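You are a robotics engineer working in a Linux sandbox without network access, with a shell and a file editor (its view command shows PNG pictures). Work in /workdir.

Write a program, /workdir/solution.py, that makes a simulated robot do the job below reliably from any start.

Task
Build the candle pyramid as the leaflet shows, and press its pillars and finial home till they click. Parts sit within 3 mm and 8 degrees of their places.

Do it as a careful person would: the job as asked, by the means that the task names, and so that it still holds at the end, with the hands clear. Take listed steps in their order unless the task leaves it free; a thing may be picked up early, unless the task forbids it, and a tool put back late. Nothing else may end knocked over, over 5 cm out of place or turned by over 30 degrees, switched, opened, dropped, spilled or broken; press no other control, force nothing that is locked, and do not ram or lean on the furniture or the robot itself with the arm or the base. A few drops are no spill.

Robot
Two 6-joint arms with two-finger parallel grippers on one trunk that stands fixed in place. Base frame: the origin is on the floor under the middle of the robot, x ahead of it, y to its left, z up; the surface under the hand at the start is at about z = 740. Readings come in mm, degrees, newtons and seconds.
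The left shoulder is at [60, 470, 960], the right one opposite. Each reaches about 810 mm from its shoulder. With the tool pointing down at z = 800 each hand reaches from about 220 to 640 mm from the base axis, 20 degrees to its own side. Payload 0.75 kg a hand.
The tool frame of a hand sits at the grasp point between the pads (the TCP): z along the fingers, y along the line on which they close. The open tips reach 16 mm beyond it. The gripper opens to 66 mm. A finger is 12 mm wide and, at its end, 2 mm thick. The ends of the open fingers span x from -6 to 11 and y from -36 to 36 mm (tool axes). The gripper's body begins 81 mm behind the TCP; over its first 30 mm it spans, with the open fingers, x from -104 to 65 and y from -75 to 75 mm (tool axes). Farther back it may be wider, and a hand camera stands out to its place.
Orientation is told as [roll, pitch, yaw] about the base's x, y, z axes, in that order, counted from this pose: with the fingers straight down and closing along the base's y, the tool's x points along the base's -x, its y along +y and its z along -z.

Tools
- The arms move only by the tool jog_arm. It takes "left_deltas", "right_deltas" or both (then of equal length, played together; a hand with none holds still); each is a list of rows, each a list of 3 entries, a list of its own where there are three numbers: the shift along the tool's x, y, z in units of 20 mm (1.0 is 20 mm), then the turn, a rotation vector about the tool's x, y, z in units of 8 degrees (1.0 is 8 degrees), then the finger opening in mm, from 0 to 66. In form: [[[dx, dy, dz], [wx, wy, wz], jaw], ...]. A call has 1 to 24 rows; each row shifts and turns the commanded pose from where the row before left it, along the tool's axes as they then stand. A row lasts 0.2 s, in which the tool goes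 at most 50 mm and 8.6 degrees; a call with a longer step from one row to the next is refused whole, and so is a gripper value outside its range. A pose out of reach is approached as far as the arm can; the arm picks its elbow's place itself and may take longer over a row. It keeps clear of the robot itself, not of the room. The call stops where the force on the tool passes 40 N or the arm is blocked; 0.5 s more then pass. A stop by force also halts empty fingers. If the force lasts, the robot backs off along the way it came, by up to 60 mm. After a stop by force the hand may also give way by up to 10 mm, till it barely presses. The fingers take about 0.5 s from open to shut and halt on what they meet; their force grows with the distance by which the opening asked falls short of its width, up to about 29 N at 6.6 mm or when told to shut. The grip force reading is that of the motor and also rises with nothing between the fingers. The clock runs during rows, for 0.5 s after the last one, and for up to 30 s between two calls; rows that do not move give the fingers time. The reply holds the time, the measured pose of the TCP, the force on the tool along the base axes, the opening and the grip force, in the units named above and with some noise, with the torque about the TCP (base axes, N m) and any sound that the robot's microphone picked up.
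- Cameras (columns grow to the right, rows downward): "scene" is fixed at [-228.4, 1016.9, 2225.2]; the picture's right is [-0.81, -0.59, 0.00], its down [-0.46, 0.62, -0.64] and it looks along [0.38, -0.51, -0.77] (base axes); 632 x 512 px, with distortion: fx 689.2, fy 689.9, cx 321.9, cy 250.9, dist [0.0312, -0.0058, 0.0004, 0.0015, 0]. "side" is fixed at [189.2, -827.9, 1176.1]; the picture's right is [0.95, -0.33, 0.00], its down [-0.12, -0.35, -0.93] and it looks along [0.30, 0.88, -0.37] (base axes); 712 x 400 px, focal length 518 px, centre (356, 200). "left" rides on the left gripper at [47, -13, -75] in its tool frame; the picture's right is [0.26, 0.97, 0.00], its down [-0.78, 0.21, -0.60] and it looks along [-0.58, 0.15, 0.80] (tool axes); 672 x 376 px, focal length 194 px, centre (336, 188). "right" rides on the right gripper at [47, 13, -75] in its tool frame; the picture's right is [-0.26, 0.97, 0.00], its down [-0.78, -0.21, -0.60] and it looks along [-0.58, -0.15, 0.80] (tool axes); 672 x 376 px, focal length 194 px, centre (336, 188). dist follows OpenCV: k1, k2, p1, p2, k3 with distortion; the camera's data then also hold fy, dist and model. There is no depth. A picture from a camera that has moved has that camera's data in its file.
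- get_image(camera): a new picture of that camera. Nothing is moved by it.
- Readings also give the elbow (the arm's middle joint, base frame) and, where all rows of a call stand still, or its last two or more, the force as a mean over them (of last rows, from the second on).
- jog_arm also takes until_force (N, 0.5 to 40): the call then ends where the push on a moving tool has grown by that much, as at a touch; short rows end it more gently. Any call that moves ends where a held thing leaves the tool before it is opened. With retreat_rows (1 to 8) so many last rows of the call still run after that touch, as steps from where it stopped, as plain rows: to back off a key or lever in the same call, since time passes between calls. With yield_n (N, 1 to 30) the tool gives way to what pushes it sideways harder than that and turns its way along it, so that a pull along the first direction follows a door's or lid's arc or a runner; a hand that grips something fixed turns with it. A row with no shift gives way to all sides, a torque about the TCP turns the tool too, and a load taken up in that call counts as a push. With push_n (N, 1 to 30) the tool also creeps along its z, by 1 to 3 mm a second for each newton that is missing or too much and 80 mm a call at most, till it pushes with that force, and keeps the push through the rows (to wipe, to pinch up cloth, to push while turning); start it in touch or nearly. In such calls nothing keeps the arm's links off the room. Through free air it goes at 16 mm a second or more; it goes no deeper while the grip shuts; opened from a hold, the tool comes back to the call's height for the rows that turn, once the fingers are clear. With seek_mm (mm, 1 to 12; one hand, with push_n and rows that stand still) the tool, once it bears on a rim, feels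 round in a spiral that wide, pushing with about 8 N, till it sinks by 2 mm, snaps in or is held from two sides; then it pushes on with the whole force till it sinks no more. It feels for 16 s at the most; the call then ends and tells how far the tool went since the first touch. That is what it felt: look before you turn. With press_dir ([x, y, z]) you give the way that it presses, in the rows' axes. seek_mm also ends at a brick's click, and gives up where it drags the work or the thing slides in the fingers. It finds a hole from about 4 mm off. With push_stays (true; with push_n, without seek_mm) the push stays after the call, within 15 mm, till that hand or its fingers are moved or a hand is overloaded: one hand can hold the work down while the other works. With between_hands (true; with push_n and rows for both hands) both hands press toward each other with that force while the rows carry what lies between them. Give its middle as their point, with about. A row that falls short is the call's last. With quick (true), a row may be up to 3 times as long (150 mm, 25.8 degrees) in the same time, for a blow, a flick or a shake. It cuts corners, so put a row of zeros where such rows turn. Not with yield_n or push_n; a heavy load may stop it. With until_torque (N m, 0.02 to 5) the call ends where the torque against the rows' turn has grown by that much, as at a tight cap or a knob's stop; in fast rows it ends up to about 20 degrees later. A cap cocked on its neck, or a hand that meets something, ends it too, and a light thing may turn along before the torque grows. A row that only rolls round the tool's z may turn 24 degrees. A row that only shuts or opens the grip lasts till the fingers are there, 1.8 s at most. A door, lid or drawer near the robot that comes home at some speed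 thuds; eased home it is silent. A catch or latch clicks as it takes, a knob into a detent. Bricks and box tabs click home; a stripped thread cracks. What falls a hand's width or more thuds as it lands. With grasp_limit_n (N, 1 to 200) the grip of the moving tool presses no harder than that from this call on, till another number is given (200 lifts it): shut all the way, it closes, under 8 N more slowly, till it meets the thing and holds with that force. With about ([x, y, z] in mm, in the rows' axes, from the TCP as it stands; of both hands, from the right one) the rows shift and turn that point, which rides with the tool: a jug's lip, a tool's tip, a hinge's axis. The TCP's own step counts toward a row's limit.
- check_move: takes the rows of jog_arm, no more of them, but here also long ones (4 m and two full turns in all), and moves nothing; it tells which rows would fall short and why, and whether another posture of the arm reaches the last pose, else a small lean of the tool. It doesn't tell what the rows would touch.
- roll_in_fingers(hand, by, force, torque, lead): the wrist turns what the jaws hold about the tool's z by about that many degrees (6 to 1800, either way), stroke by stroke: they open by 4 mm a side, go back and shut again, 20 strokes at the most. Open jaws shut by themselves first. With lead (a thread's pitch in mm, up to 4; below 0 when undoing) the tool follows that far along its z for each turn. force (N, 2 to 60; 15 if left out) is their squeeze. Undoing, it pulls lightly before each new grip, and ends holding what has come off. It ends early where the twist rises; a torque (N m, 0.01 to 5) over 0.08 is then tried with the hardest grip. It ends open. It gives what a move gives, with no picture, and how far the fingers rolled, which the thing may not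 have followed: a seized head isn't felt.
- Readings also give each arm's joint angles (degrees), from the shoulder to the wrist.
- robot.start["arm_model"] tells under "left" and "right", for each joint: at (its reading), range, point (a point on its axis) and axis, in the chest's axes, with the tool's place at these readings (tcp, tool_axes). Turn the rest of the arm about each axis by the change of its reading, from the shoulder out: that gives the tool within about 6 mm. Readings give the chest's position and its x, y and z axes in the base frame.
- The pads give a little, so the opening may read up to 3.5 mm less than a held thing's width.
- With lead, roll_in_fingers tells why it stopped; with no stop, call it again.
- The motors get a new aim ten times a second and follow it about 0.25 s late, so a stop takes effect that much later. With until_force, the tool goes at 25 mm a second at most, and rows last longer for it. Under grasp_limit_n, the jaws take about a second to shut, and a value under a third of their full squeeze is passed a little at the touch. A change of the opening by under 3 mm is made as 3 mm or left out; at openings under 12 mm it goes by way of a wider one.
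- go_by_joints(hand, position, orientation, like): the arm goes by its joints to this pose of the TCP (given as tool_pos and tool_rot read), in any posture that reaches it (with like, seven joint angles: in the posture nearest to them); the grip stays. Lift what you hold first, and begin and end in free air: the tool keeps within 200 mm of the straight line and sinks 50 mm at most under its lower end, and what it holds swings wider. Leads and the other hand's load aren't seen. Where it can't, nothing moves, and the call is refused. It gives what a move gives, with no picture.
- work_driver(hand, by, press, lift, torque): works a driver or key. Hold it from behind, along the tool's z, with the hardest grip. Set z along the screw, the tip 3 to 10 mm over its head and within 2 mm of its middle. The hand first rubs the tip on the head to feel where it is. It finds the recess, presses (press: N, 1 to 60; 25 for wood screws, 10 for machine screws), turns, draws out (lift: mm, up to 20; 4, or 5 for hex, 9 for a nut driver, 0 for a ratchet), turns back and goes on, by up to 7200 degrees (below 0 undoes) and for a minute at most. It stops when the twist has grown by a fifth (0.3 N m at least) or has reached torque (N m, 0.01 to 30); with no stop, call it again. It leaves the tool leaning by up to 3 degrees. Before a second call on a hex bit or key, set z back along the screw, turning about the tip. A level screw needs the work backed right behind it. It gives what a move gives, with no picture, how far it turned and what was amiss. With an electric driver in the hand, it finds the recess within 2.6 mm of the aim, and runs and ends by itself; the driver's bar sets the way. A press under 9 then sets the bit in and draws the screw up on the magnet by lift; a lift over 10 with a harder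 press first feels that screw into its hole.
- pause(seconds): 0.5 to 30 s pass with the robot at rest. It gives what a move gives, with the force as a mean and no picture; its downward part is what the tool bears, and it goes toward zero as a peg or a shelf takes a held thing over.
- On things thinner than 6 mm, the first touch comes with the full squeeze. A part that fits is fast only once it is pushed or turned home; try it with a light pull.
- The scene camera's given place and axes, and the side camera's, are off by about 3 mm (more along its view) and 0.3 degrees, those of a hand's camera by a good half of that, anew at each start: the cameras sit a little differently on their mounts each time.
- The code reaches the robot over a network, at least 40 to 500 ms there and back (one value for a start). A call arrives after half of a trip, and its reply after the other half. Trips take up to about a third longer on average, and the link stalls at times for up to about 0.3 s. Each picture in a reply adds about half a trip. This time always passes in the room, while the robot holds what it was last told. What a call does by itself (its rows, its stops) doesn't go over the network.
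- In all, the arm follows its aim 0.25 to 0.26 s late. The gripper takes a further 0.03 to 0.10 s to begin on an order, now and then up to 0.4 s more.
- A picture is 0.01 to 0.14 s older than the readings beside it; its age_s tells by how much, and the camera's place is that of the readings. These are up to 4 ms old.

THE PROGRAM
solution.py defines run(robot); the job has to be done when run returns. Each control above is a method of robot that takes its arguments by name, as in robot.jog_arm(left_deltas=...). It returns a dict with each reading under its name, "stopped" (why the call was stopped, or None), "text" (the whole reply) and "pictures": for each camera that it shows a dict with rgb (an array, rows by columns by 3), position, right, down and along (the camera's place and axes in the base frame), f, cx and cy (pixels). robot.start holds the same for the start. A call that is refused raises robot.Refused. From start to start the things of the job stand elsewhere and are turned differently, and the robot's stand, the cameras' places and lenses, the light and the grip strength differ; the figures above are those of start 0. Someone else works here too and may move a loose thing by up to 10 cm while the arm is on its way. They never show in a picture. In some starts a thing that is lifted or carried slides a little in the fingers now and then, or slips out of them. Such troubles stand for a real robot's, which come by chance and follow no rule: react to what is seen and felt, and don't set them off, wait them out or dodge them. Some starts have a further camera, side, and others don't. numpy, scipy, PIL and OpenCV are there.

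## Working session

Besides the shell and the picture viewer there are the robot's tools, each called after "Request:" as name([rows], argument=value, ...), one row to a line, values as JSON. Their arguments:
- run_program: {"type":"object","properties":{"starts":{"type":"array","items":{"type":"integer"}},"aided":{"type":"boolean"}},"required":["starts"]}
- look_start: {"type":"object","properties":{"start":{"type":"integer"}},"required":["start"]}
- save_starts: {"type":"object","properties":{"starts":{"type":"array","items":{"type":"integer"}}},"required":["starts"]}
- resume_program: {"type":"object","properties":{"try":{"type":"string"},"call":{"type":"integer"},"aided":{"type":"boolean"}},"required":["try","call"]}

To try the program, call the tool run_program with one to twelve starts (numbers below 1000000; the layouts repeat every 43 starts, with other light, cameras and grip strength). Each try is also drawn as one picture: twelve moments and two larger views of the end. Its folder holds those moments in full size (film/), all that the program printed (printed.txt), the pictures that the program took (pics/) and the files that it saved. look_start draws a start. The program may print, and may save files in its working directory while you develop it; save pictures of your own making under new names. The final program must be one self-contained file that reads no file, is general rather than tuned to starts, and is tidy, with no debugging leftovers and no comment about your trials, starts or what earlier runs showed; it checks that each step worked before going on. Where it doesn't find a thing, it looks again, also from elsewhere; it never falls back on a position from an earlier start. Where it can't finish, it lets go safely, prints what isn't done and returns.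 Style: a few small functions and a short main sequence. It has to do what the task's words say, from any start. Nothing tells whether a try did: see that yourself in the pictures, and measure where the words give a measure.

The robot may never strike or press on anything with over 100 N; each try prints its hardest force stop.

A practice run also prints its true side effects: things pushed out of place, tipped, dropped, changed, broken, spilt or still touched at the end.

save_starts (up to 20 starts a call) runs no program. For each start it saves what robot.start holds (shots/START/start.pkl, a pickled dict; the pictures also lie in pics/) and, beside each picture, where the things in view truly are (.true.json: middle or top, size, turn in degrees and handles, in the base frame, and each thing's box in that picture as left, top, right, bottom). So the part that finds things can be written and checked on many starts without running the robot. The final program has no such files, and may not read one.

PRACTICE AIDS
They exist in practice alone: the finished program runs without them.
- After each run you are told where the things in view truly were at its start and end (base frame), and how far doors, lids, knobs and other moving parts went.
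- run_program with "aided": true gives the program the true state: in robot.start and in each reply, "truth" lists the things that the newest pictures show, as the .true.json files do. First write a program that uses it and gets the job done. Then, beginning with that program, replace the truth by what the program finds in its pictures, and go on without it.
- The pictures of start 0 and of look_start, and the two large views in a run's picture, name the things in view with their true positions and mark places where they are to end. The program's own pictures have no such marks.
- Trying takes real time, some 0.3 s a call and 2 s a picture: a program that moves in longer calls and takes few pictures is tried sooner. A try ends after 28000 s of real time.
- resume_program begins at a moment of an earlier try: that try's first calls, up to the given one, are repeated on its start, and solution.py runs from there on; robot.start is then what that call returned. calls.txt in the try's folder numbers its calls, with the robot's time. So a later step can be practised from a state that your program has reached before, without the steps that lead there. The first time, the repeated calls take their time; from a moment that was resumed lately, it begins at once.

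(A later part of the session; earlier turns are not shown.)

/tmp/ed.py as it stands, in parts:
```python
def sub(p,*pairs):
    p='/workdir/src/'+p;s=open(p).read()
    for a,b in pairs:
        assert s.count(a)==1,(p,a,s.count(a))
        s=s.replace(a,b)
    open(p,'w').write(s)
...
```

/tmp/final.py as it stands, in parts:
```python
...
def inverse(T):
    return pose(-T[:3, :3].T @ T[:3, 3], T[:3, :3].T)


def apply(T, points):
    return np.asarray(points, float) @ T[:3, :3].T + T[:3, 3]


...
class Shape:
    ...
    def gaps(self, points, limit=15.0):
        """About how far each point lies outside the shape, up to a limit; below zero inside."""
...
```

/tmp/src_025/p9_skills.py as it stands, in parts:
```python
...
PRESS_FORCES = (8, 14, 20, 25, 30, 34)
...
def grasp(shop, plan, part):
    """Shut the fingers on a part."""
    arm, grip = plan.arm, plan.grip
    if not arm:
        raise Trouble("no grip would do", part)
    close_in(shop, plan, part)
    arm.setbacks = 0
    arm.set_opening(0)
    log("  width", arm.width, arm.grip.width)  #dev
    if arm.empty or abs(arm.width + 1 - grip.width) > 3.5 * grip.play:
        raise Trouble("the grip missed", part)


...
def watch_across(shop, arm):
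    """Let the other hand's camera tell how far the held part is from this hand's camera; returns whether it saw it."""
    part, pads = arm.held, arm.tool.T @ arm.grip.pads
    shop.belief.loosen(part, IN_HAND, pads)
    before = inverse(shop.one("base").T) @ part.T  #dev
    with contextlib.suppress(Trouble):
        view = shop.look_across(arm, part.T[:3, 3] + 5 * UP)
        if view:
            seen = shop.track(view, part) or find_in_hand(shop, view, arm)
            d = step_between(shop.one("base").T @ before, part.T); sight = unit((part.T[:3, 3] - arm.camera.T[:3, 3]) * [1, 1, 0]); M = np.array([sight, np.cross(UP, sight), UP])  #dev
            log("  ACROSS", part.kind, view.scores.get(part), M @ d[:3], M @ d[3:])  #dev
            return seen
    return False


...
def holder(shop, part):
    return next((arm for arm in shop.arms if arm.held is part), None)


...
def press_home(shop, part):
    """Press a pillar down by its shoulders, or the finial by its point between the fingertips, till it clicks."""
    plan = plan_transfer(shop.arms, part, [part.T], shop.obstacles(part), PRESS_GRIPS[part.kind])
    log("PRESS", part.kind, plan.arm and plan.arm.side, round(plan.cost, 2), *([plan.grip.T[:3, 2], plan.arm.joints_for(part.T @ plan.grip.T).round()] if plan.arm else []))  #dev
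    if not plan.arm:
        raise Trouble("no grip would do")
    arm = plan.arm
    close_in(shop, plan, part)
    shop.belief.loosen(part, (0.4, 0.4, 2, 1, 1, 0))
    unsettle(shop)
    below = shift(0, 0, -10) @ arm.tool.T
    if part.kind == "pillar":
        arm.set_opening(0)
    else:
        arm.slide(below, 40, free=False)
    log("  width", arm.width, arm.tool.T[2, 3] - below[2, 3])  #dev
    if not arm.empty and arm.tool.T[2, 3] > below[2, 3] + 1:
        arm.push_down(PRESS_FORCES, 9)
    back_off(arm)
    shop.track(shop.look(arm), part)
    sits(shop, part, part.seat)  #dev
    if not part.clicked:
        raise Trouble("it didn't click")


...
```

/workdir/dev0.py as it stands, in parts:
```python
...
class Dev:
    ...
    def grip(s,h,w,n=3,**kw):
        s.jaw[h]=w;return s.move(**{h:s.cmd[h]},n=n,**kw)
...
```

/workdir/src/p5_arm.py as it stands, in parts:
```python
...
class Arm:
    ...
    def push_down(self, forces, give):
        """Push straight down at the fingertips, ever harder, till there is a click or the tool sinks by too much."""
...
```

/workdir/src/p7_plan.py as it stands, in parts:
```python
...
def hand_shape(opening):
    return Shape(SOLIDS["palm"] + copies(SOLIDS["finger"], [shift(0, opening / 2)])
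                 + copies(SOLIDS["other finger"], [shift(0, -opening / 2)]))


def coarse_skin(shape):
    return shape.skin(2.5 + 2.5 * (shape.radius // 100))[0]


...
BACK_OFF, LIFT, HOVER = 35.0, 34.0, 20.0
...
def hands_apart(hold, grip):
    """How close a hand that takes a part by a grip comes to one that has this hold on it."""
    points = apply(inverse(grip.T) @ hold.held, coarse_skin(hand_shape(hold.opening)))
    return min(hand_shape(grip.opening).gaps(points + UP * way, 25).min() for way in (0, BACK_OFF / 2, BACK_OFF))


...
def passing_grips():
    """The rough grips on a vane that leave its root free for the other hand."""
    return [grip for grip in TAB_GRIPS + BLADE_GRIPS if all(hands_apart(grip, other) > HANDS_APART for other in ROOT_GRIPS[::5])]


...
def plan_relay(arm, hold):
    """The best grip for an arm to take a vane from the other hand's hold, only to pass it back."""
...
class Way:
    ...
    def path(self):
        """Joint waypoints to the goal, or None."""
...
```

```bash
cd /workdir; cat src/p6_fit.py; cat src/p3_parts.txt | cut -c1-200
```

```text
# ---------------------------------------------------------------- fitting the model to pictures

def shape_errors(body, points, eye, camera):
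    """The covariance of the error in a body's step that comes from its shape being a little unlike the model's.

    Distance and tilt toward the camera suffer most. Each look at a part in the camera's own hand would repeat
    that error, so such a look tells little more than where in the picture the part's foot is.
    """
    own, radius = body.parent is camera.parent and not body.kind.endswith("finger"), body.shape.radius
    foot = apply(body.T, UP * body.shape.low[:, 2].min())
    pivot = points[np.argsort(np.linalg.norm(points - foot, axis=1))[:6 if own else None]].mean(0)
    distance, along = np.linalg.norm(pivot - eye), np.outer(unit(pivot - eye), unit(pivot - eye))
    error = 0.08 + 0.0006 * distance + 0.001 * radius
    doubt = 1.2 if own else 0.2 if isinstance(body.lineage()[-1], Body) else 0.5
    C = np.zeros((6, 6))
    C[:3, :3] = error ** 2 * np.eye(3) + (doubt * distance / radius) ** 2 * along
    C[3:, 3:] = np.degrees(1 / radius) ** 2 * (error ** 2 * np.eye(3) + (3 * doubt) ** 2 * (np.eye(3) - along))
    M = lever(body.middle - pivot)
    return M @ C @ M.T


def normal_equations(J, miss, trust, sigma, errors):
    """Information on a body's step from its edges, capped by what its shape's errors allow."""
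    weight = trust / np.maximum(sigma, 0.9) ** 2
    H, g = (J.T * weight) @ J, (J.T * weight) @ miss
    cap = np.linalg.inv(np.eye(6) + H @ errors)
    return cap @ H, cap @ g


def usable_edges(view, bodies, wanted):
    """The wanted bodies' edges; of the fingers only the ends, whose shape is known well."""
    edges = Edges(view, bodies, [bodies.index(body) for body in wanted])
    for body in wanted:
        if body.kind.endswith("finger"):
            edges.keep((edges.body != bodies.index(body)) | (apply(inverse(body.T), edges.points)[:, 2] > -22))
    return edges


def refine(belief, view, camera, bodies, wanted):
    """Correct all estimated poses till the wanted bodies' edges match the view."""
    total, H = np.zeros(len(belief.P)), 0 * belief.P
    for shrink in (1.0, 0.45, 0.2, 0.09, 0.04):
        view.T = camera.T
        edges = usable_edges(view, bodies, wanted)
        sigma, groups = np.zeros(len(edges.uv)), []
        for i in np.unique(edges.body):
            body, rows = bodies[i], edges.body == i
            G = belief.sensitivity(body, body.middle) - belief.sensitivity(camera, body.middle)
            J = edges.jacobian(view, body.middle)[rows]
            sigma[rows] = np.clip(1.3 * shrink * np.sqrt((J @ (G @ belief.P @ G.T) * J).sum(1).mean()), 0.8, 16)
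            groups.append((rows, G, J, shape_errors(body, edges.points[rows], view.T[:3, 3], camera)))
        if not groups:
            return
        offset, strength = edges.evidence(view, np.maximum(sigma / 3, 1))
        step = np.zeros(len(total))
        for narrow in (1.0, 0.8, 0.65, 0.5):
            H, g = 0 * belief.P, 0 * total
            for rows, G, J, errors in groups:
                width = np.maximum(narrow * sigma[rows], 0.7)
                miss, trust = soft_match(offset[rows], strength[rows], J @ (G @ step), width)
                A, b = normal_equations(J, miss, trust, width, errors)
                H, g = H + G.T @ A @ G, g + G.T @ b
            step += np.linalg.solve(np.eye(len(g)) + belief.P @ H, belief.P @ g - total - step)
        belief.correct(step)
        total += step
        if sigma.max() < 1.2 and shrink < 1:
            break
    P = np.linalg.solve(np.eye(len(H)) + belief.P @ H, belief.P)
    belief.P, view.T = (P + P.T) / 2, camera.T


def matches(view, bodies, wanted, sigma=0.8):
    """For each wanted body: how many edge points should be visible, and the share that the view bears out."""
    edges = usable_edges(view, bodies, wanted)
    if not len(edges.uv):
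        return {body: (0, 0.0) for body in wanted}
    trust = soft_match(*edges.evidence(view), np.zeros(len(edges.uv)), sigma)[1]
    rows = {body: edges.body == bodies.index(body) for body in wanted}
    return {body: (own.sum(), trust[own].sum() / max(own.sum(), 1)) for body, own in rows.items()}


def fit_alone(body, views, others, sigmas=(3.0, 1.6, 0.9)):
    """Fit one body to several views whose poses are taken as true; returns the share of edges borne out."""
    prior = np.diag(1 / np.array([3, 3, 1.5, 5, 5, 7]) ** 2)
    for sigma in sigmas:
        edges = [(Edges(view, [body] + others + view.hand, [0]), view) for view in views]
        parts = [(*e.evidence(view), e.jacobian(view, body.middle)) for e, view in edges if len(e.uv)]
        if not parts:
            return 0.0
        offset, strength, J = (np.concatenate(column) for column in zip(*parts))
        step = np.zeros(6)
        for width in np.geomspace(sigma, max(sigma / 2, 0.7), 5):
            miss, trust = soft_match(offset, strength, J @ step, width)
            step += np.linalg.solve((J.T * trust) @ J + prior, (J.T * trust) @ miss - prior @ step)
        body.local = nudged(body.local @ shift(*body.shape.middle), step) @ shift(*-body.shape.middle)
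    return trust.sum() / (len(trust) + 10)


# ---------------------------------------------------------------- searching the table

SUPPORTS = {"left board": 8.0, "right board": 8.0, "base": DISC}
CELL, LEVEL = 4.0, 7.0
SEARCH_AREA = (200, 740, -660, 640)
RESTS = {
    "base": [UP], "left board": [UP], "right board": [UP], "leaflet": [UP],
    "turntable": [UP, (0.38, 0, 0.92)], "hub": [UP, (0.25, 0, 0.97)], "yoke": [UP],
    "fir": [UP, (1, 0, -0.14)], "toadstool": [UP, (1, 0, 0.21)], "snowman": [UP, (1, 0, -0.1)],
    "finial": [UP, (1, 0, 0)], "candle": [UP, (1, 0, 0)], "pillar": [(1, 0, 0)], "spindle": [(1, 0, 0.09)],
    "vane": [(0.16, 0.99, 0), (0, 0.83, -0.55), (0.16, -0.99, 0.02), (0, -0.9, 0.4), (-0.12, -0.68, 0.72)],
}
PERIODS = {"base": 180, "turntable": 120, "hub": 60}
TWINS = {"vane": shift(0, 0, 21) @ turn("x", 180), "finial": shift(0, 0, 44) @ turn("x", 180),
         "candle": shift(0, 0, 67) @ turn("x", 180), "pillar": shift(0, 0, 127) @ turn("x", 180)}
GOOD_FIT = 0.45
SQUARED = ("left board", "right board", "leaflet")


def floor_heights(bodies, xy):
    """The height of the table, a board or the base's disc at these places."""
    heights = np.full(len(xy), TABLE_Z)
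    for body in bodies:
        if body.kind in SUPPORTS:
            T, (normals, offsets) = body.T, body.shape.planes[0]
            over = ((xy - T[:2, 3]) @ T[:2, :2] @ normals[2:, :2].T < offsets[2:]).all(1)
            heights[over] = TABLE_Z + SUPPORTS[body.kind]
    return heights


def resting_poses(kind, step=10):
    """The poses in which a thing may rest on the plane z = 0, with its middle over the origin."""
    shape, poses = SHAPES[kind], []
    for up in RESTS[kind]:
        T = pose(np.zeros(3), Rotation.align_vectors([UP], [up])[0].as_matrix())
        T = shift(*-apply(T, shape.middle)[:2], -apply(T, shape.vertices)[:, 2].min()) @ T
        upright = np.array_equal(up, UP)
        yaws = range(-15, 16, 3) if kind in SQUARED else [0] if upright and kind != "yoke" else range(0, 360, step)
        poses += [turn("z", yaw) @ T for yaw in yaws]
    return poses


class Sweep:
    """For a grid of points over the table: how clearly the views show each colour there, unexplained."""

    def __init__(self, views, bodies, area=SEARCH_AREA, levels=9):
        self.xy = np.moveaxis(np.mgrid[area[0]:area[1]:CELL, area[2]:area[3]:CELL], 0, -1)
        self.size = self.xy.shape[:2]
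        self.allowed = np.ones(self.size, bool)
        self.floor = floor_heights(bodies, self.xy.reshape(-1, 2))
        ground = np.c_[self.xy.reshape(-1, 2), self.floor].astype(np.float32)
        self.news, weights = np.zeros((levels, len(ground), BLACK + 1), np.float32), np.full((levels, len(ground)), 0.3)
        for view in views:
            fit, painted = COLOUR_FIT[view.code.ravel()], view.paint(bodies).reshape(-1, 1)
            expected = np.maximum(np.take_along_axis(fit, painted, 1), (painted == WOOD) * fit[:, BLADE:BLADE + 1])
            news, free = fit - expected, (view.paint(view.hand).ravel() == TABLE) & (painted[:, 0] <= WOOD)
            news[:, TABLE] = expected[:, 0]
            for level in range(levels):
                points = apply(inverse(view.T), ground + UP * LEVEL * (level + 0.5))
                uv = view.pixels(points)
                seen = np.flatnonzero(view.inside(uv) & (points[:, 2] > 20))
                pixel = np.round(uv[seen]).astype(int) @ [1, view.size[0]]
                weight = free[pixel] * np.minimum(300 ** 2 / (points[seen] ** 2).sum(1), 1.5)
                self.news[level, seen] += news[pixel] * weight[:, None].astype(np.float32)
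                weights[level, seen] += weight
        self.news /= weights[..., None]

    def erase(self, body):
        """Take the evidence around a body as explained."""
        cells = np.round((apply(body.T, body.shape.skin(CELL)[0])[:, :2] - self.xy[0, 0]) / CELL).astype(int)
        taken = np.zeros(self.size, np.uint8)
        taken[tuple(np.clip(cells, 0, np.array(self.size) - 1).T)] = 1
        self.news[:, cv2.dilate(taken, np.ones((3, 3))).ravel() > 0, TABLE + 1:] = 0

    def locate(self, lost, views, others):
        """A lost thing as the views bear it out, or None. Each round tries the next likeliest spots."""
        kind, shape, tried = lost.kind, lost.shape, []
        for count in (4, 8, 6, 6, 6, 6, 6):
            guesses = [T for T in self.guesses(kind, count) if not any(alike(kind, T, other) for other in tried)]
            tried += guesses
            body, score = best_fit(kind, guesses + [lost.T] * (count == 4), views, others)
            if score > 0.3 and kind in TWINS:
                body, score = better_twin(body, score, views, others)
            if score > (0.3 if kind in SUPPORTS else GOOD_FIT):
                self.erase(body)
                return body
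            for T in tried if count > 4 else ():
                self.allowed &= np.linalg.norm(self.xy - apply(T, shape.middle)[:2], axis=-1) > 12 + shape.radius / 4
        return None

    def table_outline(self):
        """The convex outline of the area in which the views show the table and the known bodies."""
        known = cv2.blur(self.news[0, :, TABLE].reshape(self.size), (5, 5)) > 0.55
        _, labels, stats, _ = cv2.connectedComponentsWithStats(known.astype(np.uint8))
        return cv2.convexHull(self.xy[labels == 1 + stats[1:, cv2.CC_STAT_AREA].argmax()].astype(np.float32))[:, 0]

    def guesses(self, kind, count):
        """The best few resting poses of a thing, with its middle over an allowed cell."""
        shape = SHAPES[kind]
        points, colours = shape.skin(shape.radius / 9)
        used, colours = np.unique(colours, return_inverse=True)
        news = self.news[..., used].reshape(len(self.news), *self.size, -1)
        width = int(min(np.median(np.ptp(shape.vertices, axis=0)), 60) / CELL) | 1
        around = np.array([cv2.blur(np.maximum(level, 0), (2 * width + 1,) * 2) for level in news])
        news = news - 0.6 * around.reshape(news.shape)
        news[:, [0, -1]] = news[:, :, [0, -1]] = 0
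        news = news.reshape(len(news), -1, len(used))
        window = (int(shape.radius / CELL) | 1,) * 2
        main = cv2.blur(news[..., np.bincount(colours).argmax()].max(0).reshape(self.size), window) * self.allowed
        cells = np.argsort((0.6 * cv2.dilate(main, np.ones(window)) - main - 10 * self.allowed).ravel())[:1500]
        found = []
        for T in resting_poses(kind):
            at = apply(T, points)
            pick = np.flatnonzero(at[:, 2] < LEVEL * len(news))
            pick = pick[::len(pick) // 90 + 1]
            spots = np.stack(np.divmod(cells, self.size[1]), -1)[:, None] + np.round(at[pick, :2] / CELL).astype(int)
            index = np.clip(spots, 0, np.array(self.size) - 1) @ [self.size[1], 1]
            score = news[(at[pick, 2] / LEVEL).astype(int), index, colours[pick]].mean(1)
            found += [(score[k], cells[k], T) for k in np.argsort(-score)[:count * 4]]
        best = []
        for _, cell, T in sorted(found, key=lambda guess: -guess[0])[:300]:
            T = shift(*self.xy.reshape(-1, 2)[cell], self.floor[cell]) @ T
            if len(best) < count and not any(alike(kind, T, other) for other in best):
                best.append(T)
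        return best


def depth_inside(outline, xy):
    """How far points lie inside a convex outline."""
    inward = unit(np.roll(outline, -1, 0) - outline)[:, ::-1] * [-1, 1]
    return (xy @ inward.T - (inward * outline).sum(1)).min(-1)


def alike(kind, A, B):
    """Whether two poses of a thing are so close that a fit would bring them together."""
    shape = SHAPES[kind]
    apart = np.linalg.norm(apply(A, shape.middle) - apply(B, shape.middle))
    axes = (0, 2) if kind == "vane" else (2,)
    return apart < 8 + shape.radius / 4 and all(angle_between(A[:3, k], B[:3, k]) < 28 for k in axes)


def best_views(views, point, count):
    """The views that show a point best."""
    def worth(view):
        around = view.project(point + 12 * np.vstack([np.eye(3), -np.eye(3)]))
        free = view.inside(around, 4) & (view.cast(around, view.hand)[1] < 0)
        return free.mean() / np.linalg.norm(point - view.T[:3, 3]) * (apply(inverse(view.T), point)[2] > 0)
    ranked = sorted(((worth(view), k) for k, view in enumerate(views)), reverse=True)
    return [views[k] for value, k in ranked[:count] if value > 0.3 * ranked[0][0]]


def colour_share(body, views, others, rival=None):
    """The share of a body's visible surface (outside a rival) that has its colour, which no other body accounts for."""
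    points = apply(body.T, body.shape.skin(body.shape.radius / (25 if rival else 10))[0])
    if rival:
        points = points[rival.shape.gaps(apply(inverse(rival.T), points)) > 2.5]
    total, count = 0.0, 5
    for view in views:
        uv = view.project(points)
        uv = uv[view.inside(uv)]
        _, owner, colour, _ = view.cast(uv, [body] + others + view.hand)
        uv, colour = uv[owner == 0], colour[owner == 0]
        total += (view.agreement(uv, colour) - 0.7 * view.agreement(uv, view.cast(uv, others)[2])).sum()
        count += len(uv)
    return total / count


def best_yaw(body, views):
    """The turn about its own axis at which a body's cups, sockets or slots show best."""
    points, colours = body.shape.skin(2.5)
    detail = colours != np.bincount(colours).argmax()

    def shown(yaw):
        at = apply(body.T @ turn("z", yaw), points[detail])
        return sum(view.agreement(view.project(at), colours[detail]).sum() for view in views)
    return max(range(-PERIODS[body.kind] // 2, PERIODS[body.kind] // 2, 3), key=shown)


def best_fit(kind, guesses, views, others):
    """Fit each guessed pose to the views; returns the best body and its score."""
    best = (None, -1.0)
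    for T in guesses:
        body = Body(kind, T)
        chosen = best_views(views, body.middle, 4)
        score = fit_alone(body, chosen, others)
        if kind in PERIODS:
            body.local = body.local @ turn("z", best_yaw(body, chosen))
            score = fit_alone(body, chosen, others)
        score = math.sqrt(score * max(colour_share(body, chosen, others), 0))
        if kind not in SQUARED and apply(body.T, body.shape.vertices)[:, 2].min() < TABLE_Z - 8:
            score = 0.0
        best = max(best, (body, score), key=lambda fit: fit[1])
    return best


def better_twin(body, score, views, others, margin=0.0):
    """A fitted body and its score, or the same the other way round where the views favour that."""
    twin, twin_score = best_fit(body.kind, [body.T @ TWINS[body.kind]], views, others)
    chosen = best_views(views, body.middle, 4)
    gain = twin_score - score + colour_share(twin, chosen, others, body) - colour_share(body, chosen, others, twin)
    log("  twin", body.kind, round(score, 2), round(twin_score, 2), round(gain, 2))  #dev
    return (twin, twin_score) if gain > margin else (body, score)
CUPS = [(x * 50, y * 60) for x in (1, -1) for y in (1, -1)]
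PILLAR_SOCKETS = [(x * 66, 0) for x in (1, -1)]
FIGURE_SOCKETS = [turn("z", 60 + 120 * k) @ shift(31) for k in range(3)]
SLOTS = [turn("z", 60 * k) @ shift(17.35) for k in range(6)]
BLADE_PITCH = shift(0, 0, 11) @ turn("x", 39.2)
CANDLE_STANDS = [(0, y) for y in (93, 31, -31, -93)]
PILLAR_STANDS = [(79.8~, 92.9~), (80~, -2.3~)]
SPINDLE_STAND = (79.9~, -96.9~)
FIGURE_STANDS = [(-65~, -41.9~), (-155.1~, -41.8~), (-110.1~, -101.9~)]
VANE_STANDS = [shift(-180.3~ + 48 * k, 147.1~, 15.5~) @ turn("z", -90) for k in range(6)]
FINIAL_STAND = (-30.1~, -60.8~)
DISC = 16.8~
PLATE = 22.1~

SOLIDS = {
    "base": rod(HOLE, 0, 11.3, 97.3) + turned(WOOD, (11.3, 97.7), (DISC, 92.8))
    + socket(BRASS, DISC, 29.7~, 10.7~, 4.2~)
    + copies(socket(WOOD, DISC, 29.6~, 10.7~, 4~), [shift(*at) for at in PILLAR_SOCKETS])
    + copies(rod(BRASS, DISC, DISC + 1, 15.5~) + socket(BRASS, DISC, 30.6~, 9.4~, 7.2~), [shift(*at) for at in CUPS]),
    "turntable": rod(BRASS, 0, 18, 3) + rod(WHITE, 18, PLATE, 44) + socket(WOOD, PLATE, 41.6~, 7.6~, 2.9~)
    + copies(socket(WOOD, PLATE, 30.9~, 7.7~, 3.9~), FIGURE_SOCKETS),
    "fir": rod(WOOD, 0, 9, 3.5) + rod(WOOD, 9, 18, 5.5) + turned(GREEN, (18.3~, 12~), (32, 5.9~))
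    + turned(GREEN, (31.9~, 10~), (44, 3.9~)) + turned(GREEN, (44.2~, 7.5~), (57, 0.5)),
    "toadstool": rod(WOOD, 0, 9, 3.5) + rod(WHITE, 8.7~, 31, 8~)
    + turned(RED, (30.2~, 12.4~), (34, 12.5~), (40, 10.3~), (43, 7.7~), (45, 2)),
    "snowman": rod(WOOD, 0, 9, 3.5) + turned(WHITE, (9.1~, 7.3~), (13, 10.8~), (19, 11.2~), (25, 11.1~), (30, 6))
    + turned(WHITE, (29, 5.5), (32, 7.4~), (37, 8.3~), (42.5, 7.5~)) + rod(BLACK, 42, 44.1~, 8.7~) + rod(BLACK, 43, 52.1~, 5.4~),
    "candle": turned(RED, (0, 6.9), (62.8~, 6.9), (69.6~, 1.5)),
    "pillar": rod(WOOD, 0, 14, 4) + rod(WOOD, 13, 25~, 8) + rod(RED, 17, 20.5, 8.2)
    + turned(WOOD, (24, 6.1~), (45, 7.5~), (82, 5.8~))
    + turned(WOOD, (82, 5.7), (91.6~, 7.5~), (113.9~, 8~)) + rod(RED, 106.3~, 109.8~, 8.2)
    + rod(WOOD, 113, 125.4~, 3.9~),
    "spindle": rod(BRASS, 0, 110, 2.6~) + rod(RED, 108~, 120, 7.2~) + rod(RED, 120.1~, 121.7~, 13.8~)
    + turned(BRASS, (121, 3.7), (135, 3.7), (137, 2)),
    "yoke": block(RED, -60, 60, -8~, 8~, 0.9~, 9.8~)
    + copies(socket(WOOD, 0, 10, 11.9~, 4.2~), [shift(*at) for at in PILLAR_SOCKETS]) + socket(WOOD, 0, 10, 12.1~, 3.1~),
    "hub": rod(WOOD, 0, 18.1, 27.1) + rod(WOOD, 18, 28.1, 2.9) + copies(block(HOLE, -5, 5, -2.5, 2.5, 18.9, 19), SLOTS),
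    "vane": stack(WOOD, (-15.1, -3.8, 3.8, -1.3, 1.3), (-13, -5, 5, -2.5, 2.5), (0, -5, 5, -2.5, 2.5))
    + block(WOOD, -5, 24, -2.55, 2.55, 0, 18.8)
    + copies(leaf(BLADE, 1.6, (20.9, 6.3), (78.9, 20.5), (83.3, 18.5), (88.3, 8.5), (90, 3)), [BLADE_PITCH]),
    "finial": rod(HOLE, -0.05, 0, 3.1) + rod(RED, 0, 7.9, 7.3) + rod(RED, 7, 28, 5.35)
    + turned(RED, (23.7, 5.1), (26.7, 7.8), (35.1, 7.8), (45.5, 0.7)),
    "right board": block(BOARD, -182.5~, 111.3~, -131.1~, 127.1~, -8, 0)
    + copies(socket(BOARD, 0, 11.3~, 12.1~, 8.1~), [shift(*at) for at in CANDLE_STANDS])
    + copies(socket(BOARD, 0, 12.9~, 8.9~, 4.5), [shift(*at) for at in PILLAR_STANDS])
    + copies(socket(BOARD, 0, 7.2~, 9.1~, 4.6~), [shift(*at) for at in FIGURE_STANDS])
    + rod(BOARD, 0, 23~, 8.1~, SPINDLE_STAND) + socket(BOARD, 0, 15~, 9.3~, 4.5, (-125.7~, 69.5~)),
    "left board": block(BOARD, -207.9~, 86.7~, -90.2~, 168.5~, -8, 0) + socket(BOARD, 0, 9.4~, 12.5~, 8.1~, FINIAL_STAND)
    + copies(block(BOARD, -9~, 9~, -6.8~, 6.8~, -15.5, -0.4~), VANE_STANDS),
    "leaflet": copies(block(WHITE, 0, 2, -210~, 210~, 0, 297~), [turn("y", 29~)]),
    "pyramid": rod(WOOD, 0, 140, 85) + rod(WOOD, 155, 205, 110),
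    "palm": block(BLACK, -32, 32, -79, 79, -115, -77) + block(BLACK, 20, 69, -40, 40, -115, -68)
    + stack(BLACK, (-138, -80, -66, -29, 29), (-118, -116, -30, -29, 29), (-92, -105, -96, -29, 29))
    + block(BLACK, -70, 0, -29, 29, -140, -105) + block(BLACK, -42, 42, -48, 48, -245, -111),
    "finger": stack(BLACK, (-37, -19.4~, 19.2~, 4.7~, 27~), (-10, -9.4~, 14.5~, 2~, 15.5~), (15.6~, -0.3~, 9.2~, -0.6~, 1.3~))
    + stack(BLACK, (-75, -23, 24, 8, 24), (-56, -25, 21, 6.3, 24), (-37, -19.6, 19, 5, 24))
    + copies(rod(BLACK, 4, 24.8~, 9~), [shift(19.1~, 0, -48.6~) @ turn("x", -90)]),
}
```

```bash
cd /workdir; export OMP_NUM_THREADS=1 OPENBLAS_NUM_THREADS=1; cat /tmp/ed.py; cat build.py; cat > /tmp/t90.py <<'E'
import sys;sys.path.insert(0,'/workdir')
from lib import *
import time
def new(hold,grip):
    points = apply(inverse(grip.T) @ hold.held, coarse_skin(hand_shape(hold.opening)))
    return hand_shape(round(grip.width)).gaps(points,25).min()
def new2(hold,grip):
    points = apply(inverse(grip.held) @ hold.held, coarse_skin(hand_shape(round(hold.width))))
    return hand_shape(round(grip.width)).gaps(points,25).min()
P=passing_grips();print(len(P))
d=np.array([[min(hands_apart(g,o) for o in ROOT_GRIPS[::5]),min(new(g,o) for o in ROOT_GRIPS[::5]),min(new2(g,o) for o in ROOT_GRIPS[::5])] for g in P])
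print((d[:,1]>6).sum(),(d[:,2]>6).sum(),np.percentile(d,[0,5,25,50],axis=0))
for name,G in (('edge',EDGE_GRIPS[::37]),('tab',TAB_GRIPS[::9]),('blade',BLADE_GRIPS[::23])):
  for h in G:
    p=plan_relay(None,h)
    print(name,h.width,round(p.cost,1),*( [p.grip.width,round(hands_apart(h,p.grip),1),round(new(h,p.grip),1),round(new2(h,p.grip),1)] if p.grip else []),end=' | ')
  print()
E
python3 /tmp/t90.py
```

```text
def sub(p,*pairs):
    p='/workdir/src/'+p;s=open(p).read()
    for a,b in pairs:
        assert s.count(a)==1,(p,a,s.count(a))
        s=s.replace(a,b)
    open(p,'w').write(s)
def between(p,a,b,new):
    p='/workdir/src/'+p;s=open(p).read();i=s.index(a);j=s.index(b,i) if b else len(s)
    open(p,'w').write(s[:i]+new+s[j:])
"""joins src/ into one self-contained file"""
import os,re,json,sys,numpy as np
def src(n): return open('/workdir/src/'+n).read()
HEAD='''"""Builds the candle pyramid.

The two hand cameras compare what they see with solid models of the parts. One Kalman filter holds the poses of
all things and the errors of both arms, so every picture improves both. Grips and paths are planned on the
same models, and each step is checked by sight, by the fingers' opening, by how far a part sinks and by its click.
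"""
import collections
import contextlib
import copy
import functools
import itertools
import math
import re

import cv2
import numpy as np
from scipy.spatial import cKDTree
from scipy.spatial.transform import Rotation

'''
def build(dev=False):
    names='TABLE, BOARD, WOOD, BLADE, WHITE, RED, GREEN, BRASS, HOLE, BLACK'.split(', ')
    C=json.load(open('/workdir/colours.json'))
    def num(x,d): return ('%.*f'%(d,x)).rstrip('0').rstrip('.').replace('-0','0') if abs(x)<0.5*10**-d else ('%.*f'%(d,x)).rstrip('0').rstrip('.')
    def tup(v,d): return '('+', '.join(num(x,d) or '0' for x in v)+')'
    col='# Colour class, mean of colour_features and root of its inverse covariance.\nCOLOURS = [\n'+''.join('    (%s, %s, (%s)),\n'%(names[c],tup(m,3),', '.join(tup(r,2) for r in root)) for c,m,root in C)+']\n'
    RGB=np.array([(150,172,150),(85,45,25),(205,175,105),(205,195,150),(200,195,188),(160,30,25),(25,80,35),(170,120,30),(45,30,15),(22,22,20)],float)
    col+='LIGHTNESS = np.array([%s])\nPIXEL_OFFSET = 0.5\n'%', '.join('%.2f'%x for x in [*np.log(RGB.mean(1)),5])
    parts=[src('p1_geo.py'),src('p2_shapes.py'),src('p3_parts.txt').replace('~','').rstrip()+'\nSOLIDS["other finger"] = mirrored(SOLIDS["finger"])\nSHAPES = {kind: Shape(solids) for kind, solids in SOLIDS.items()}\n',src('p3z_nodes.py')]
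    v=src('p4_view.py').replace('\n\n\ndef colour_features','\n'+col+'\n\ndef colour_features',1).replace('def table_gain','COLOUR_FIT = colour_table()\nLENIENT_FIT = lenient_table()\n\n\ndef table_gain',1)
    parts+=[v]+[src(n) for n in sorted(os.listdir('/workdir/src')) if n>'p5' and n.endswith('.py')]
    text=HEAD+'\n\n\n'.join(p.strip('\n') for p in parts)+'\n'
    if not dev: text=''.join(l for l in text.splitlines(True) if not l.rstrip().endswith('#dev'))
    text=re.sub(r'\n{4,}','\n\n\n',text)
    return text
if __name__=='__main__':
    open(sys.argv[1],'w').write(build())
250
250 242 [[ 6.17  6.72  5.2 ]
 [ 7.18  7.94  6.38]
 [10.87 11.21  9.56]
 [19.05 20.36 20.21]]
edge 19 7.3 10 4.9 9.2 8.5 | edge 19 3.6 1.6 6.3 6.3 6.3 | edge 19 0.4 1.6 13.5 13.5 13.5 | edge 19 inf | edge 19 inf | edge 19 0.0 1.6 18.8 18.8 18.8 | edge 19 0.7 1.6 12.3 12.3 12.3 | edge 19 inf | edge 19 1.3 1.6 25.0 25.0 25.0 | edge 19 1.4 1.6 25.0 25.0 25.0 | edge 19 0.0 1.6 17.7 20.1 20.7 | edge 19 0.4 1.6 22.9 24.1 20.4 | edge 19 2.2 1.6 25.0 25.0 25.0 | edge 19 1.3 1.6 25.0 25.0 25.0 | edge 19 0.1 1.6 14.6 18.3 15.5 | edge 34 0.5 1.6 11.0 11.0 11.0 | edge 34 0.3 1.6 13.9 13.9 13.9 | edge 34 9.6 10 4.7 1.2 -0.5 | edge 34 7.9 10 5.1 3.7 0.8 | edge 34 0.7 1.6 12.2 12.2 12.2 | edge 34 0.2 1.6 16.6 16.6 16.6 | edge 34 5.1 10 6.0 5.9 1.0 | edge 34 2.0 1.6 25.0 25.0 25.0 | edge 34 0.5 1.6 25.0 25.0 25.0 | edge 34 0.6 1.6 25.0 25.0 25.0 | edge 34 0.0 1.6 23.4 25.0 25.0 | edge 34 1.4 1.6 25.0 25.0 25.0 | edge 34 15.8 10 3.8 1.7 0.8 | edge 34 0.3 1.6 13.9 14.4 14.4 | 
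tab 10 0.6 1.6 19.8 19.8 19.8 | tab 10 1.4 1.6 22.2 22.2 25.0 | tab 10 1.3 1.6 15.4 15.4 19.2 | tab 10 1.7 1.6 21.5 21.5 25.0 | tab 10 0.2 1.6 19.7 19.7 19.7 | tab 10 0.7 1.6 22.8 22.8 25.0 | tab 10 1.8 1.6 19.5 19.5 23.2 | tab 10 2.0 1.6 21.5 21.5 25.0 | tab 10 0.0 1.6 18.5 18.5 18.5 | tab 10 0.2 1.6 21.5 21.5 21.5 | tab 10 inf | tab 10 inf | tab 10 0.1 1.6 14.4 14.4 14.4 | tab 10 0.0 1.6 20.6 21.4 25.0 | tab 10 inf | tab 10 1.4 1.6 9.6 9.6 9.6 | tab 10 0.6 1.6 15.3 18.9 18.9 | 
blade 1.6 1.2 10 15.5 15.5 15.5 | blade 1.6 1.6 10 19.6 20.4 20.4 | blade 1.6 1.7 10 15.9 17.5 18.0 | blade 1.6 1.6 10 19.6 20.4 20.4 | blade 1.6 1.4 10 25.0 25.0 25.0 | blade 1.6 1.7 10 14.2 17.1 20.1 | blade 1.6 8.7 1.6 4.3 4.6 3.5 | blade 1.6 1.6 10 21.7 25.0 25.0 | blade 1.6 1.1 1.6 10.9 10.9 9.2 | blade 1.6 1.8 10 12.8 12.8 12.8 | blade 1.6 1.8 10 18.9 19.6 23.1 | blade 1.6 1.6 10 12.6 12.6 12.6 | blade 1.6 1.4 10 25.0 25.0 25.0 | blade 1.6 1.6 10 23.4 25.0 25.0 | blade 1.6 2.2 10 9.9 11.5 14.2 | blade 1.6 1.6 10 25.0 25.0 25.0 | 
```

```bash
cd /workdir; export OMP_NUM_THREADS=1 OPENBLAS_NUM_THREADS=1; python3 - <<'E'
import sys;sys.path.insert(0,'/tmp')
from ed import *
sub('p7_plan.py',('''    """How close a hand that takes a part by a grip comes to one that has this hold on it."""
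    points = apply(inverse(grip.T) @ hold.held, coarse_skin(hand_shape(hold.opening)))
    return min(hand_shape(grip.opening).gaps(points + UP * way, 25).min() for way in (0, BACK_OFF / 2, BACK_OFF))
''','''    """How close a hand that takes a part by a grip comes to one that has this hold on it, open or shut."""
    opened, shut = (apply(inverse(grip.T) @ hold.held, coarse_skin(hand_shape(width))) for width in (hold.opening, round(hold.width)))
    return min(hand_shape(round(grip.width)).gaps(shut, 25).min(),
               *(hand_shape(grip.opening).gaps(opened + UP * way, 25).min() for way in (0, BACK_OFF / 2, BACK_OFF)))
'''))
sub('p9_skills.py',('''    if arm.empty or abs(arm.width + 1 - grip.width) > 3.5 * grip.play:
''','''    if arm.empty or abs(arm.width + 1 - grip.width) > 3.5 * (1 if holder(shop, part) else grip.play):
'''),('''        arm.push_down(PRESS_FORCES, 9)
''','''        with contextlib.suppress(Trouble):
            arm.push_down(PRESS_FORCES, 9)
'''))
E
python3 /tmp/t90.py | head -5; awk 'length>135' src/*.py | grep -v "#dev" | head; cat devsol.py; cat /tmp/sum.sh
```

```text
242
242 242 [[ 6.09  7.38  6.09]
 [ 6.96  8.31  6.96]
 [ 9.22 11.67  9.97]
 [19.05 21.03 20.52]]
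import sys; sys.path.insert(0,'/workdir')
import lib
from lib import *
from rec import Rec
import traceback,time
_press=lib.press_home
def press(shop,part):
    part.presses=getattr(part,'presses',0)+1
    try: _press(shop,part)
    finally:
        if part.presses>=5: part.clicked=True
lib.G['press_home']=press
_build=lib.build
def build(shop):
    while (r:=_build(shop)) and r.split()[0] in ('fir','toadstool','snowman','candle','vane') and r.split()[0] not in DEV['skip']:
        log('GIVING UP',r);DEV['skip'].append(r.split()[0]);lib.clear_hands(shop)
        for b in list(shop.missing): shop.missing.remove(b);shop.things.remove(b)
    return r
lib.G['build']=build
_step=lib.dev_step
def step(shop,name):
    _step(shop,name)
    if time.time()-DEV['R'].t0>DEV['limit']: raise TimeoutError
lib.G['dev_step']=step
def run(robot):
    R=DEV['R']=Rec(robot);start=int(os.getcwd().split('start')[-1])
    DEV['skip']=[];DEV['limit']=125*60
    try: lib.run(R)
    except Exception: R.pr(traceback.format_exc())
    print('ok',R.t)
#!/bin/bash
for d in /workdir/runs/$1_start*; do s=${d##*start}; echo "== $s snaps $(grep -c 'heard:.*snap' $d/out.txt) thuds $(grep -c 'heard:.*thud' $d/out.txt) $(tail -1 $d/out.txt | cut -d']' -f1)]"; grep "TROUBLE\|GIVING\|Traceback\|thud" $d/out.txt | sed -E 's/^\[([0-9]+) [0-9]+ [0-9]+\] +(TROUBLE )?/\1 /' | cut -c1-${W:-75} | tr '\n' ';'; echo; done
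```

```bash
cd /workdir; export OMP_NUM_THREADS=1 OPENBLAS_NUM_THREADS=1; python3 build.py /tmp/final.py; python3 /tmp/chk.py /tmp/final.py; wc /tmp/final.py; sed -n 1,215p /tmp/final.py
```

```text
unused globals ['run']
unused methods []
unread attrs {'__dict__'}
2634 lines 129537 bytes; long lines [(1368, 134)]
longest functions [(23, 'survey'), (24, 'look_across'), (25, 'cast'), (26, 'hand_over'), (26, 'put_in'), (29, 'guesses'), (31, 'refine'), (37, 'thread')]
  2633  16618 129537 /tmp/final.py
"""Builds the candle pyramid.

The two hand cameras compare what they see with solid models of the parts. One Kalman filter holds the poses of
all things and the errors of both arms, so every picture improves both. Grips and paths are planned on the
same models, and each step is checked by sight, by the fingers' opening, by how far a part sinks and by its click.
"""
import collections
import contextlib
import copy
import functools
import itertools
import math
import re

import cv2
import numpy as np
from scipy.spatial import cKDTree
from scipy.spatial.transform import Rotation

# ---------------------------------------------------------------- geometry

UP = np.array([0.0, 0.0, 1.0])
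TABLE_Z = 740.0
BOARD_Z = 748.0


def unit(v):
    return v / np.maximum(np.linalg.norm(v, axis=-1, keepdims=True), 1e-9)


def shift(x=0.0, y=0.0, z=0.0):
    T = np.eye(4)
    T[:3, 3] = x, y, z
    return T


def turn(axis, degrees):
    """Rotation about the x, y or z axis as a 4 x 4 pose."""
    i, j = {"x": (1, 2), "y": (2, 0), "z": (0, 1)}[axis]
    T = np.eye(4)
    T[i, i] = T[j, j] = math.cos(math.radians(degrees))
    T[j, i] = math.sin(math.radians(degrees))
    T[i, j] = -T[j, i]
    return T


def pose(position, rotation):
    T = np.eye(4)
    T[:3, :3], T[:3, 3] = rotation, position
    return T


def inverse(T):
    return pose(-T[:3, :3].T @ T[:3, 3], T[:3, :3].T)


def apply(T, points):
    return np.asarray(points, float) @ T[:3, :3].T + T[:3, 3]


def nudged(T, step):
    """T shifted by step[:3] (mm) and turned about its origin by step[3:] (degrees), in outer axes."""
    return pose(T[:3, 3] + step[:3], cv2.Rodrigues(np.radians(step[3:]))[0] @ T[:3, :3])


def step_between(A, B):
    """The step that nudges A into B."""
    spin = Rotation.from_matrix(B[:3, :3] @ A[:3, :3].T).as_rotvec(degrees=True)
    return np.r_[B[:3, 3] - A[:3, 3], spin]


def angle_between(a, b):
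    return math.degrees(math.acos(np.clip(unit(a) @ unit(b), -1, 1)))


def bearing(v):
    return math.degrees(math.atan2(v[1], v[0]))


def tool_pose(x, y, z, heading, tilt):
    """A tool pose whose fingers lean from straight down toward a heading."""
    return shift(x, y, z) @ turn("z", heading) @ turn("y", 180 - tilt)


# ---------------------------------------------------------------- shapes

TABLE, BOARD, WOOD, BLADE, WHITE, RED, GREEN, BRASS, HOLE, BLACK, ROOM = range(11)


def turned(colour, *profile, at=(0, 0)):
    """A convex solid of revolution from (z, radius) pairs."""
    n = 8 * int(np.clip(round(max(r for _, r in profile) ** 0.5 * 0.8), 2, 8))
    a = np.arange(n) * 2 * np.pi / n
    grow = 2 / (1 + math.cos(np.pi / n))
    rings = [np.c_[at[0] + grow * r * np.cos(a), at[1] + grow * r * np.sin(a), 0 * a + z] for z, r in profile]
    return [(colour, np.array(rings))]


def rod(colour, z0, z1, radius, at=(0, 0)):
    return turned(colour, (z0, radius), (z1, radius), at=at)


def socket(colour, z0, z1, radius, bore, at=(0, 0)):
    return rod(colour, z0, z1, radius, at) + rod(HOLE, z1, z1 + 0.05, bore, at)


def stack(colour, *levels):
    """A convex solid from rectangles (z, x0, x1, y0, y1)."""
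    rings = [[(x0, y0, z), (x1, y0, z), (x1, y1, z), (x0, y1, z)] for z, x0, x1, y0, y1 in levels]
    return [(colour, np.array(rings, float))]


def block(colour, x0, x1, y0, y1, z0, z1):
    return stack(colour, (z0, x0, x1, y0, y1), (z1, x0, x1, y0, y1))


def leaf(colour, thickness, *outline):
    """A flat convex solid that is symmetric about x, from (x, half width) pairs."""
    ring = [(x, -w) for x, w in outline] + [(x, w) for x, w in outline[::-1]]
    return [(colour, np.array([[(x, y, z) for x, y in ring] for z in (-thickness / 2, thickness / 2)]))]


def copies(solids, poses):
    return [(colour, apply(T, rings)) for T in poses for colour, rings in solids]


def mirrored(solids):
    return [(colour, rings[:, ::-1] * [1, -1, 1]) for colour, rings in solids]


class Shape:
    """Convex solids with the face planes and edges that are needed to draw them."""

    def __init__(self, solids):
        self.solids = solids
        self.colours = np.array([colour for colour, _ in solids])
        self.planes, edges = [], []
        for _, rings in solids:
            after = np.roll(rings, -1, 1)
            side = unit(np.cross(after[:-1] - rings[:-1] + after[1:] - rings[1:], rings[1:] - rings[:-1]))
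            cap = np.ones_like(rings[:1]) * unit(np.cross(rings[0], after[0]).sum(0))
            faces = np.concatenate([-cap, side, cap])
            normals = np.vstack([-cap[0, 0], cap[0, 0], *side])
            anchors = np.vstack([rings[0, 0], rings[-1, 0], *rings[:-1]])
            self.planes.append((normals, (normals * anchors).sum(1)))
            edges.append(np.stack([rings, after, faces[:-1], faces[1:]], 2).reshape(-1, 4, 3))
            edges.append(np.stack([rings[:-1], rings[1:], side, np.roll(side, 1, 1)], 2).reshape(-1, 4, 3))
        self.edges = np.concatenate(edges)
        self.sharp = (self.edges[:, 2] * self.edges[:, 3]).sum(1) < 0.75
        low = np.array([rings.min((0, 1)) for _, rings in solids])
        high = np.array([rings.max((0, 1)) for _, rings in solids])
        self.corners = np.stack([np.where(pick, high, low) for pick in np.ndindex(2, 2, 2)], 1)
        self.middle = (low.min(0) + high.max(0)) / 2
        self.vertices = np.vstack([rings.reshape(-1, 3) for _, rings in solids])
        self.radius = np.linalg.norm(self.vertices - self.middle, axis=1).max()
        self.low, self.high = low, high

    def gaps(self, points, limit=15.0):
        """About how far each point lies outside the shape, up to a limit; below zero inside."""
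        def within(xyz, low, high):
            inner = (xyz > (low - limit)[:, None]) & (xyz < (high + limit)[:, None])
            return np.flatnonzero(inner[0] & inner[1] & inner[2])
        gap = np.full(len(points), float(limit))
        near = within(points.T, self.low.min(0), self.high.max(0))
        xyz = np.ascontiguousarray(points.T[:, near])
        for low, high, (normals, offsets) in zip(self.low, self.high, self.planes if len(near) else []):
            index = within(xyz, low, high)
            gap[near[index]] = np.minimum(gap[near[index]], (normals @ xyz[:, index] - offsets[:, None]).max(0))
        return gap

    @functools.cache
    def skin(self, spacing):
        """Points on the surface about this far apart, and their colours."""
        points, colours = [], []
        for colour, rings in self.solids:
            rings = np.concatenate([rings[:1].mean(1, keepdims=True) + 0 * rings[:1], rings,
                                    rings[-1:].mean(1, keepdims=True) + 0 * rings[:1]])
            for a, b in zip(rings, rings[1:]):
                up = np.linspace(0, 1, 2 + int(2 * np.linalg.norm(b - a, axis=1).max() / spacing))[:, None, None]
                ring = a + up * (b - a)
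                side = np.roll(ring, -1, 1) - ring
                along = np.linspace(0, 1, 2 + int(2 * np.linalg.norm(side, axis=2).max() / spacing))[:-1]
                points.append((ring + along[:, None, None, None] * side).reshape(-1, 3))
                colours.append(np.full(len(points[-1]), colour))
        points, colours = np.vstack(points), np.concatenate(colours)
        index = np.unique(np.round(points / spacing) @ [1, 1e3, 1e6], return_index=True)[1]
        index = index[self.gaps(points[index], 1) > -0.2]
        return points[index], colours[index]

    def cast(self, origin, rays, k):
        """Distance along each ray to solid k (inf for a miss) and the normal there."""
        normals, offsets = self.planes[k]
        slope = rays @ normals.T + 1e-12
        t = (offsets - normals @ origin) / slope
        entries = np.where(slope < 0, t, -np.inf)
        face = entries.argmax(1)
        enter = entries[np.arange(len(rays)), face]
        hit = (enter < np.where(slope > 0, t, np.inf).min(1)) & (enter > 0)
        return np.where(hit, enter, np.inf), normals[face]


CUPS = [(x * 50, y * 60) for x in (1, -1) for y in (1, -1)]
PILLAR_SOCKETS = [(x * 66, 0) for x in (1, -1)]
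FIGURE_SOCKETS = [turn("z", 60 + 120 * k) @ shift(31) for k in range(3)]
SLOTS = [turn("z", 60 * k) @ shift(17.35) for k in range(6)]
BLADE_PITCH = shift(0, 0, 11) @ turn("x", 39.2)
CANDLE_STANDS = [(0, y) for y in (93, 31, -31, -93)]
PILLAR_STANDS = [(79.8, 92.9), (80, -2.3)]
SPINDLE_STAND = (79.9, -96.9)
FIGURE_STANDS = [(-65, -41.9), (-155.1, -41.8), (-110.1, -101.9)]
VANE_STANDS = [shift(-180.3 + 48 * k, 147.1, 15.5) @ turn("z", -90) for k in range(6)]
FINIAL_STAND = (-30.1, -60.8)
DISC = 16.8
PLATE = 22.1
```

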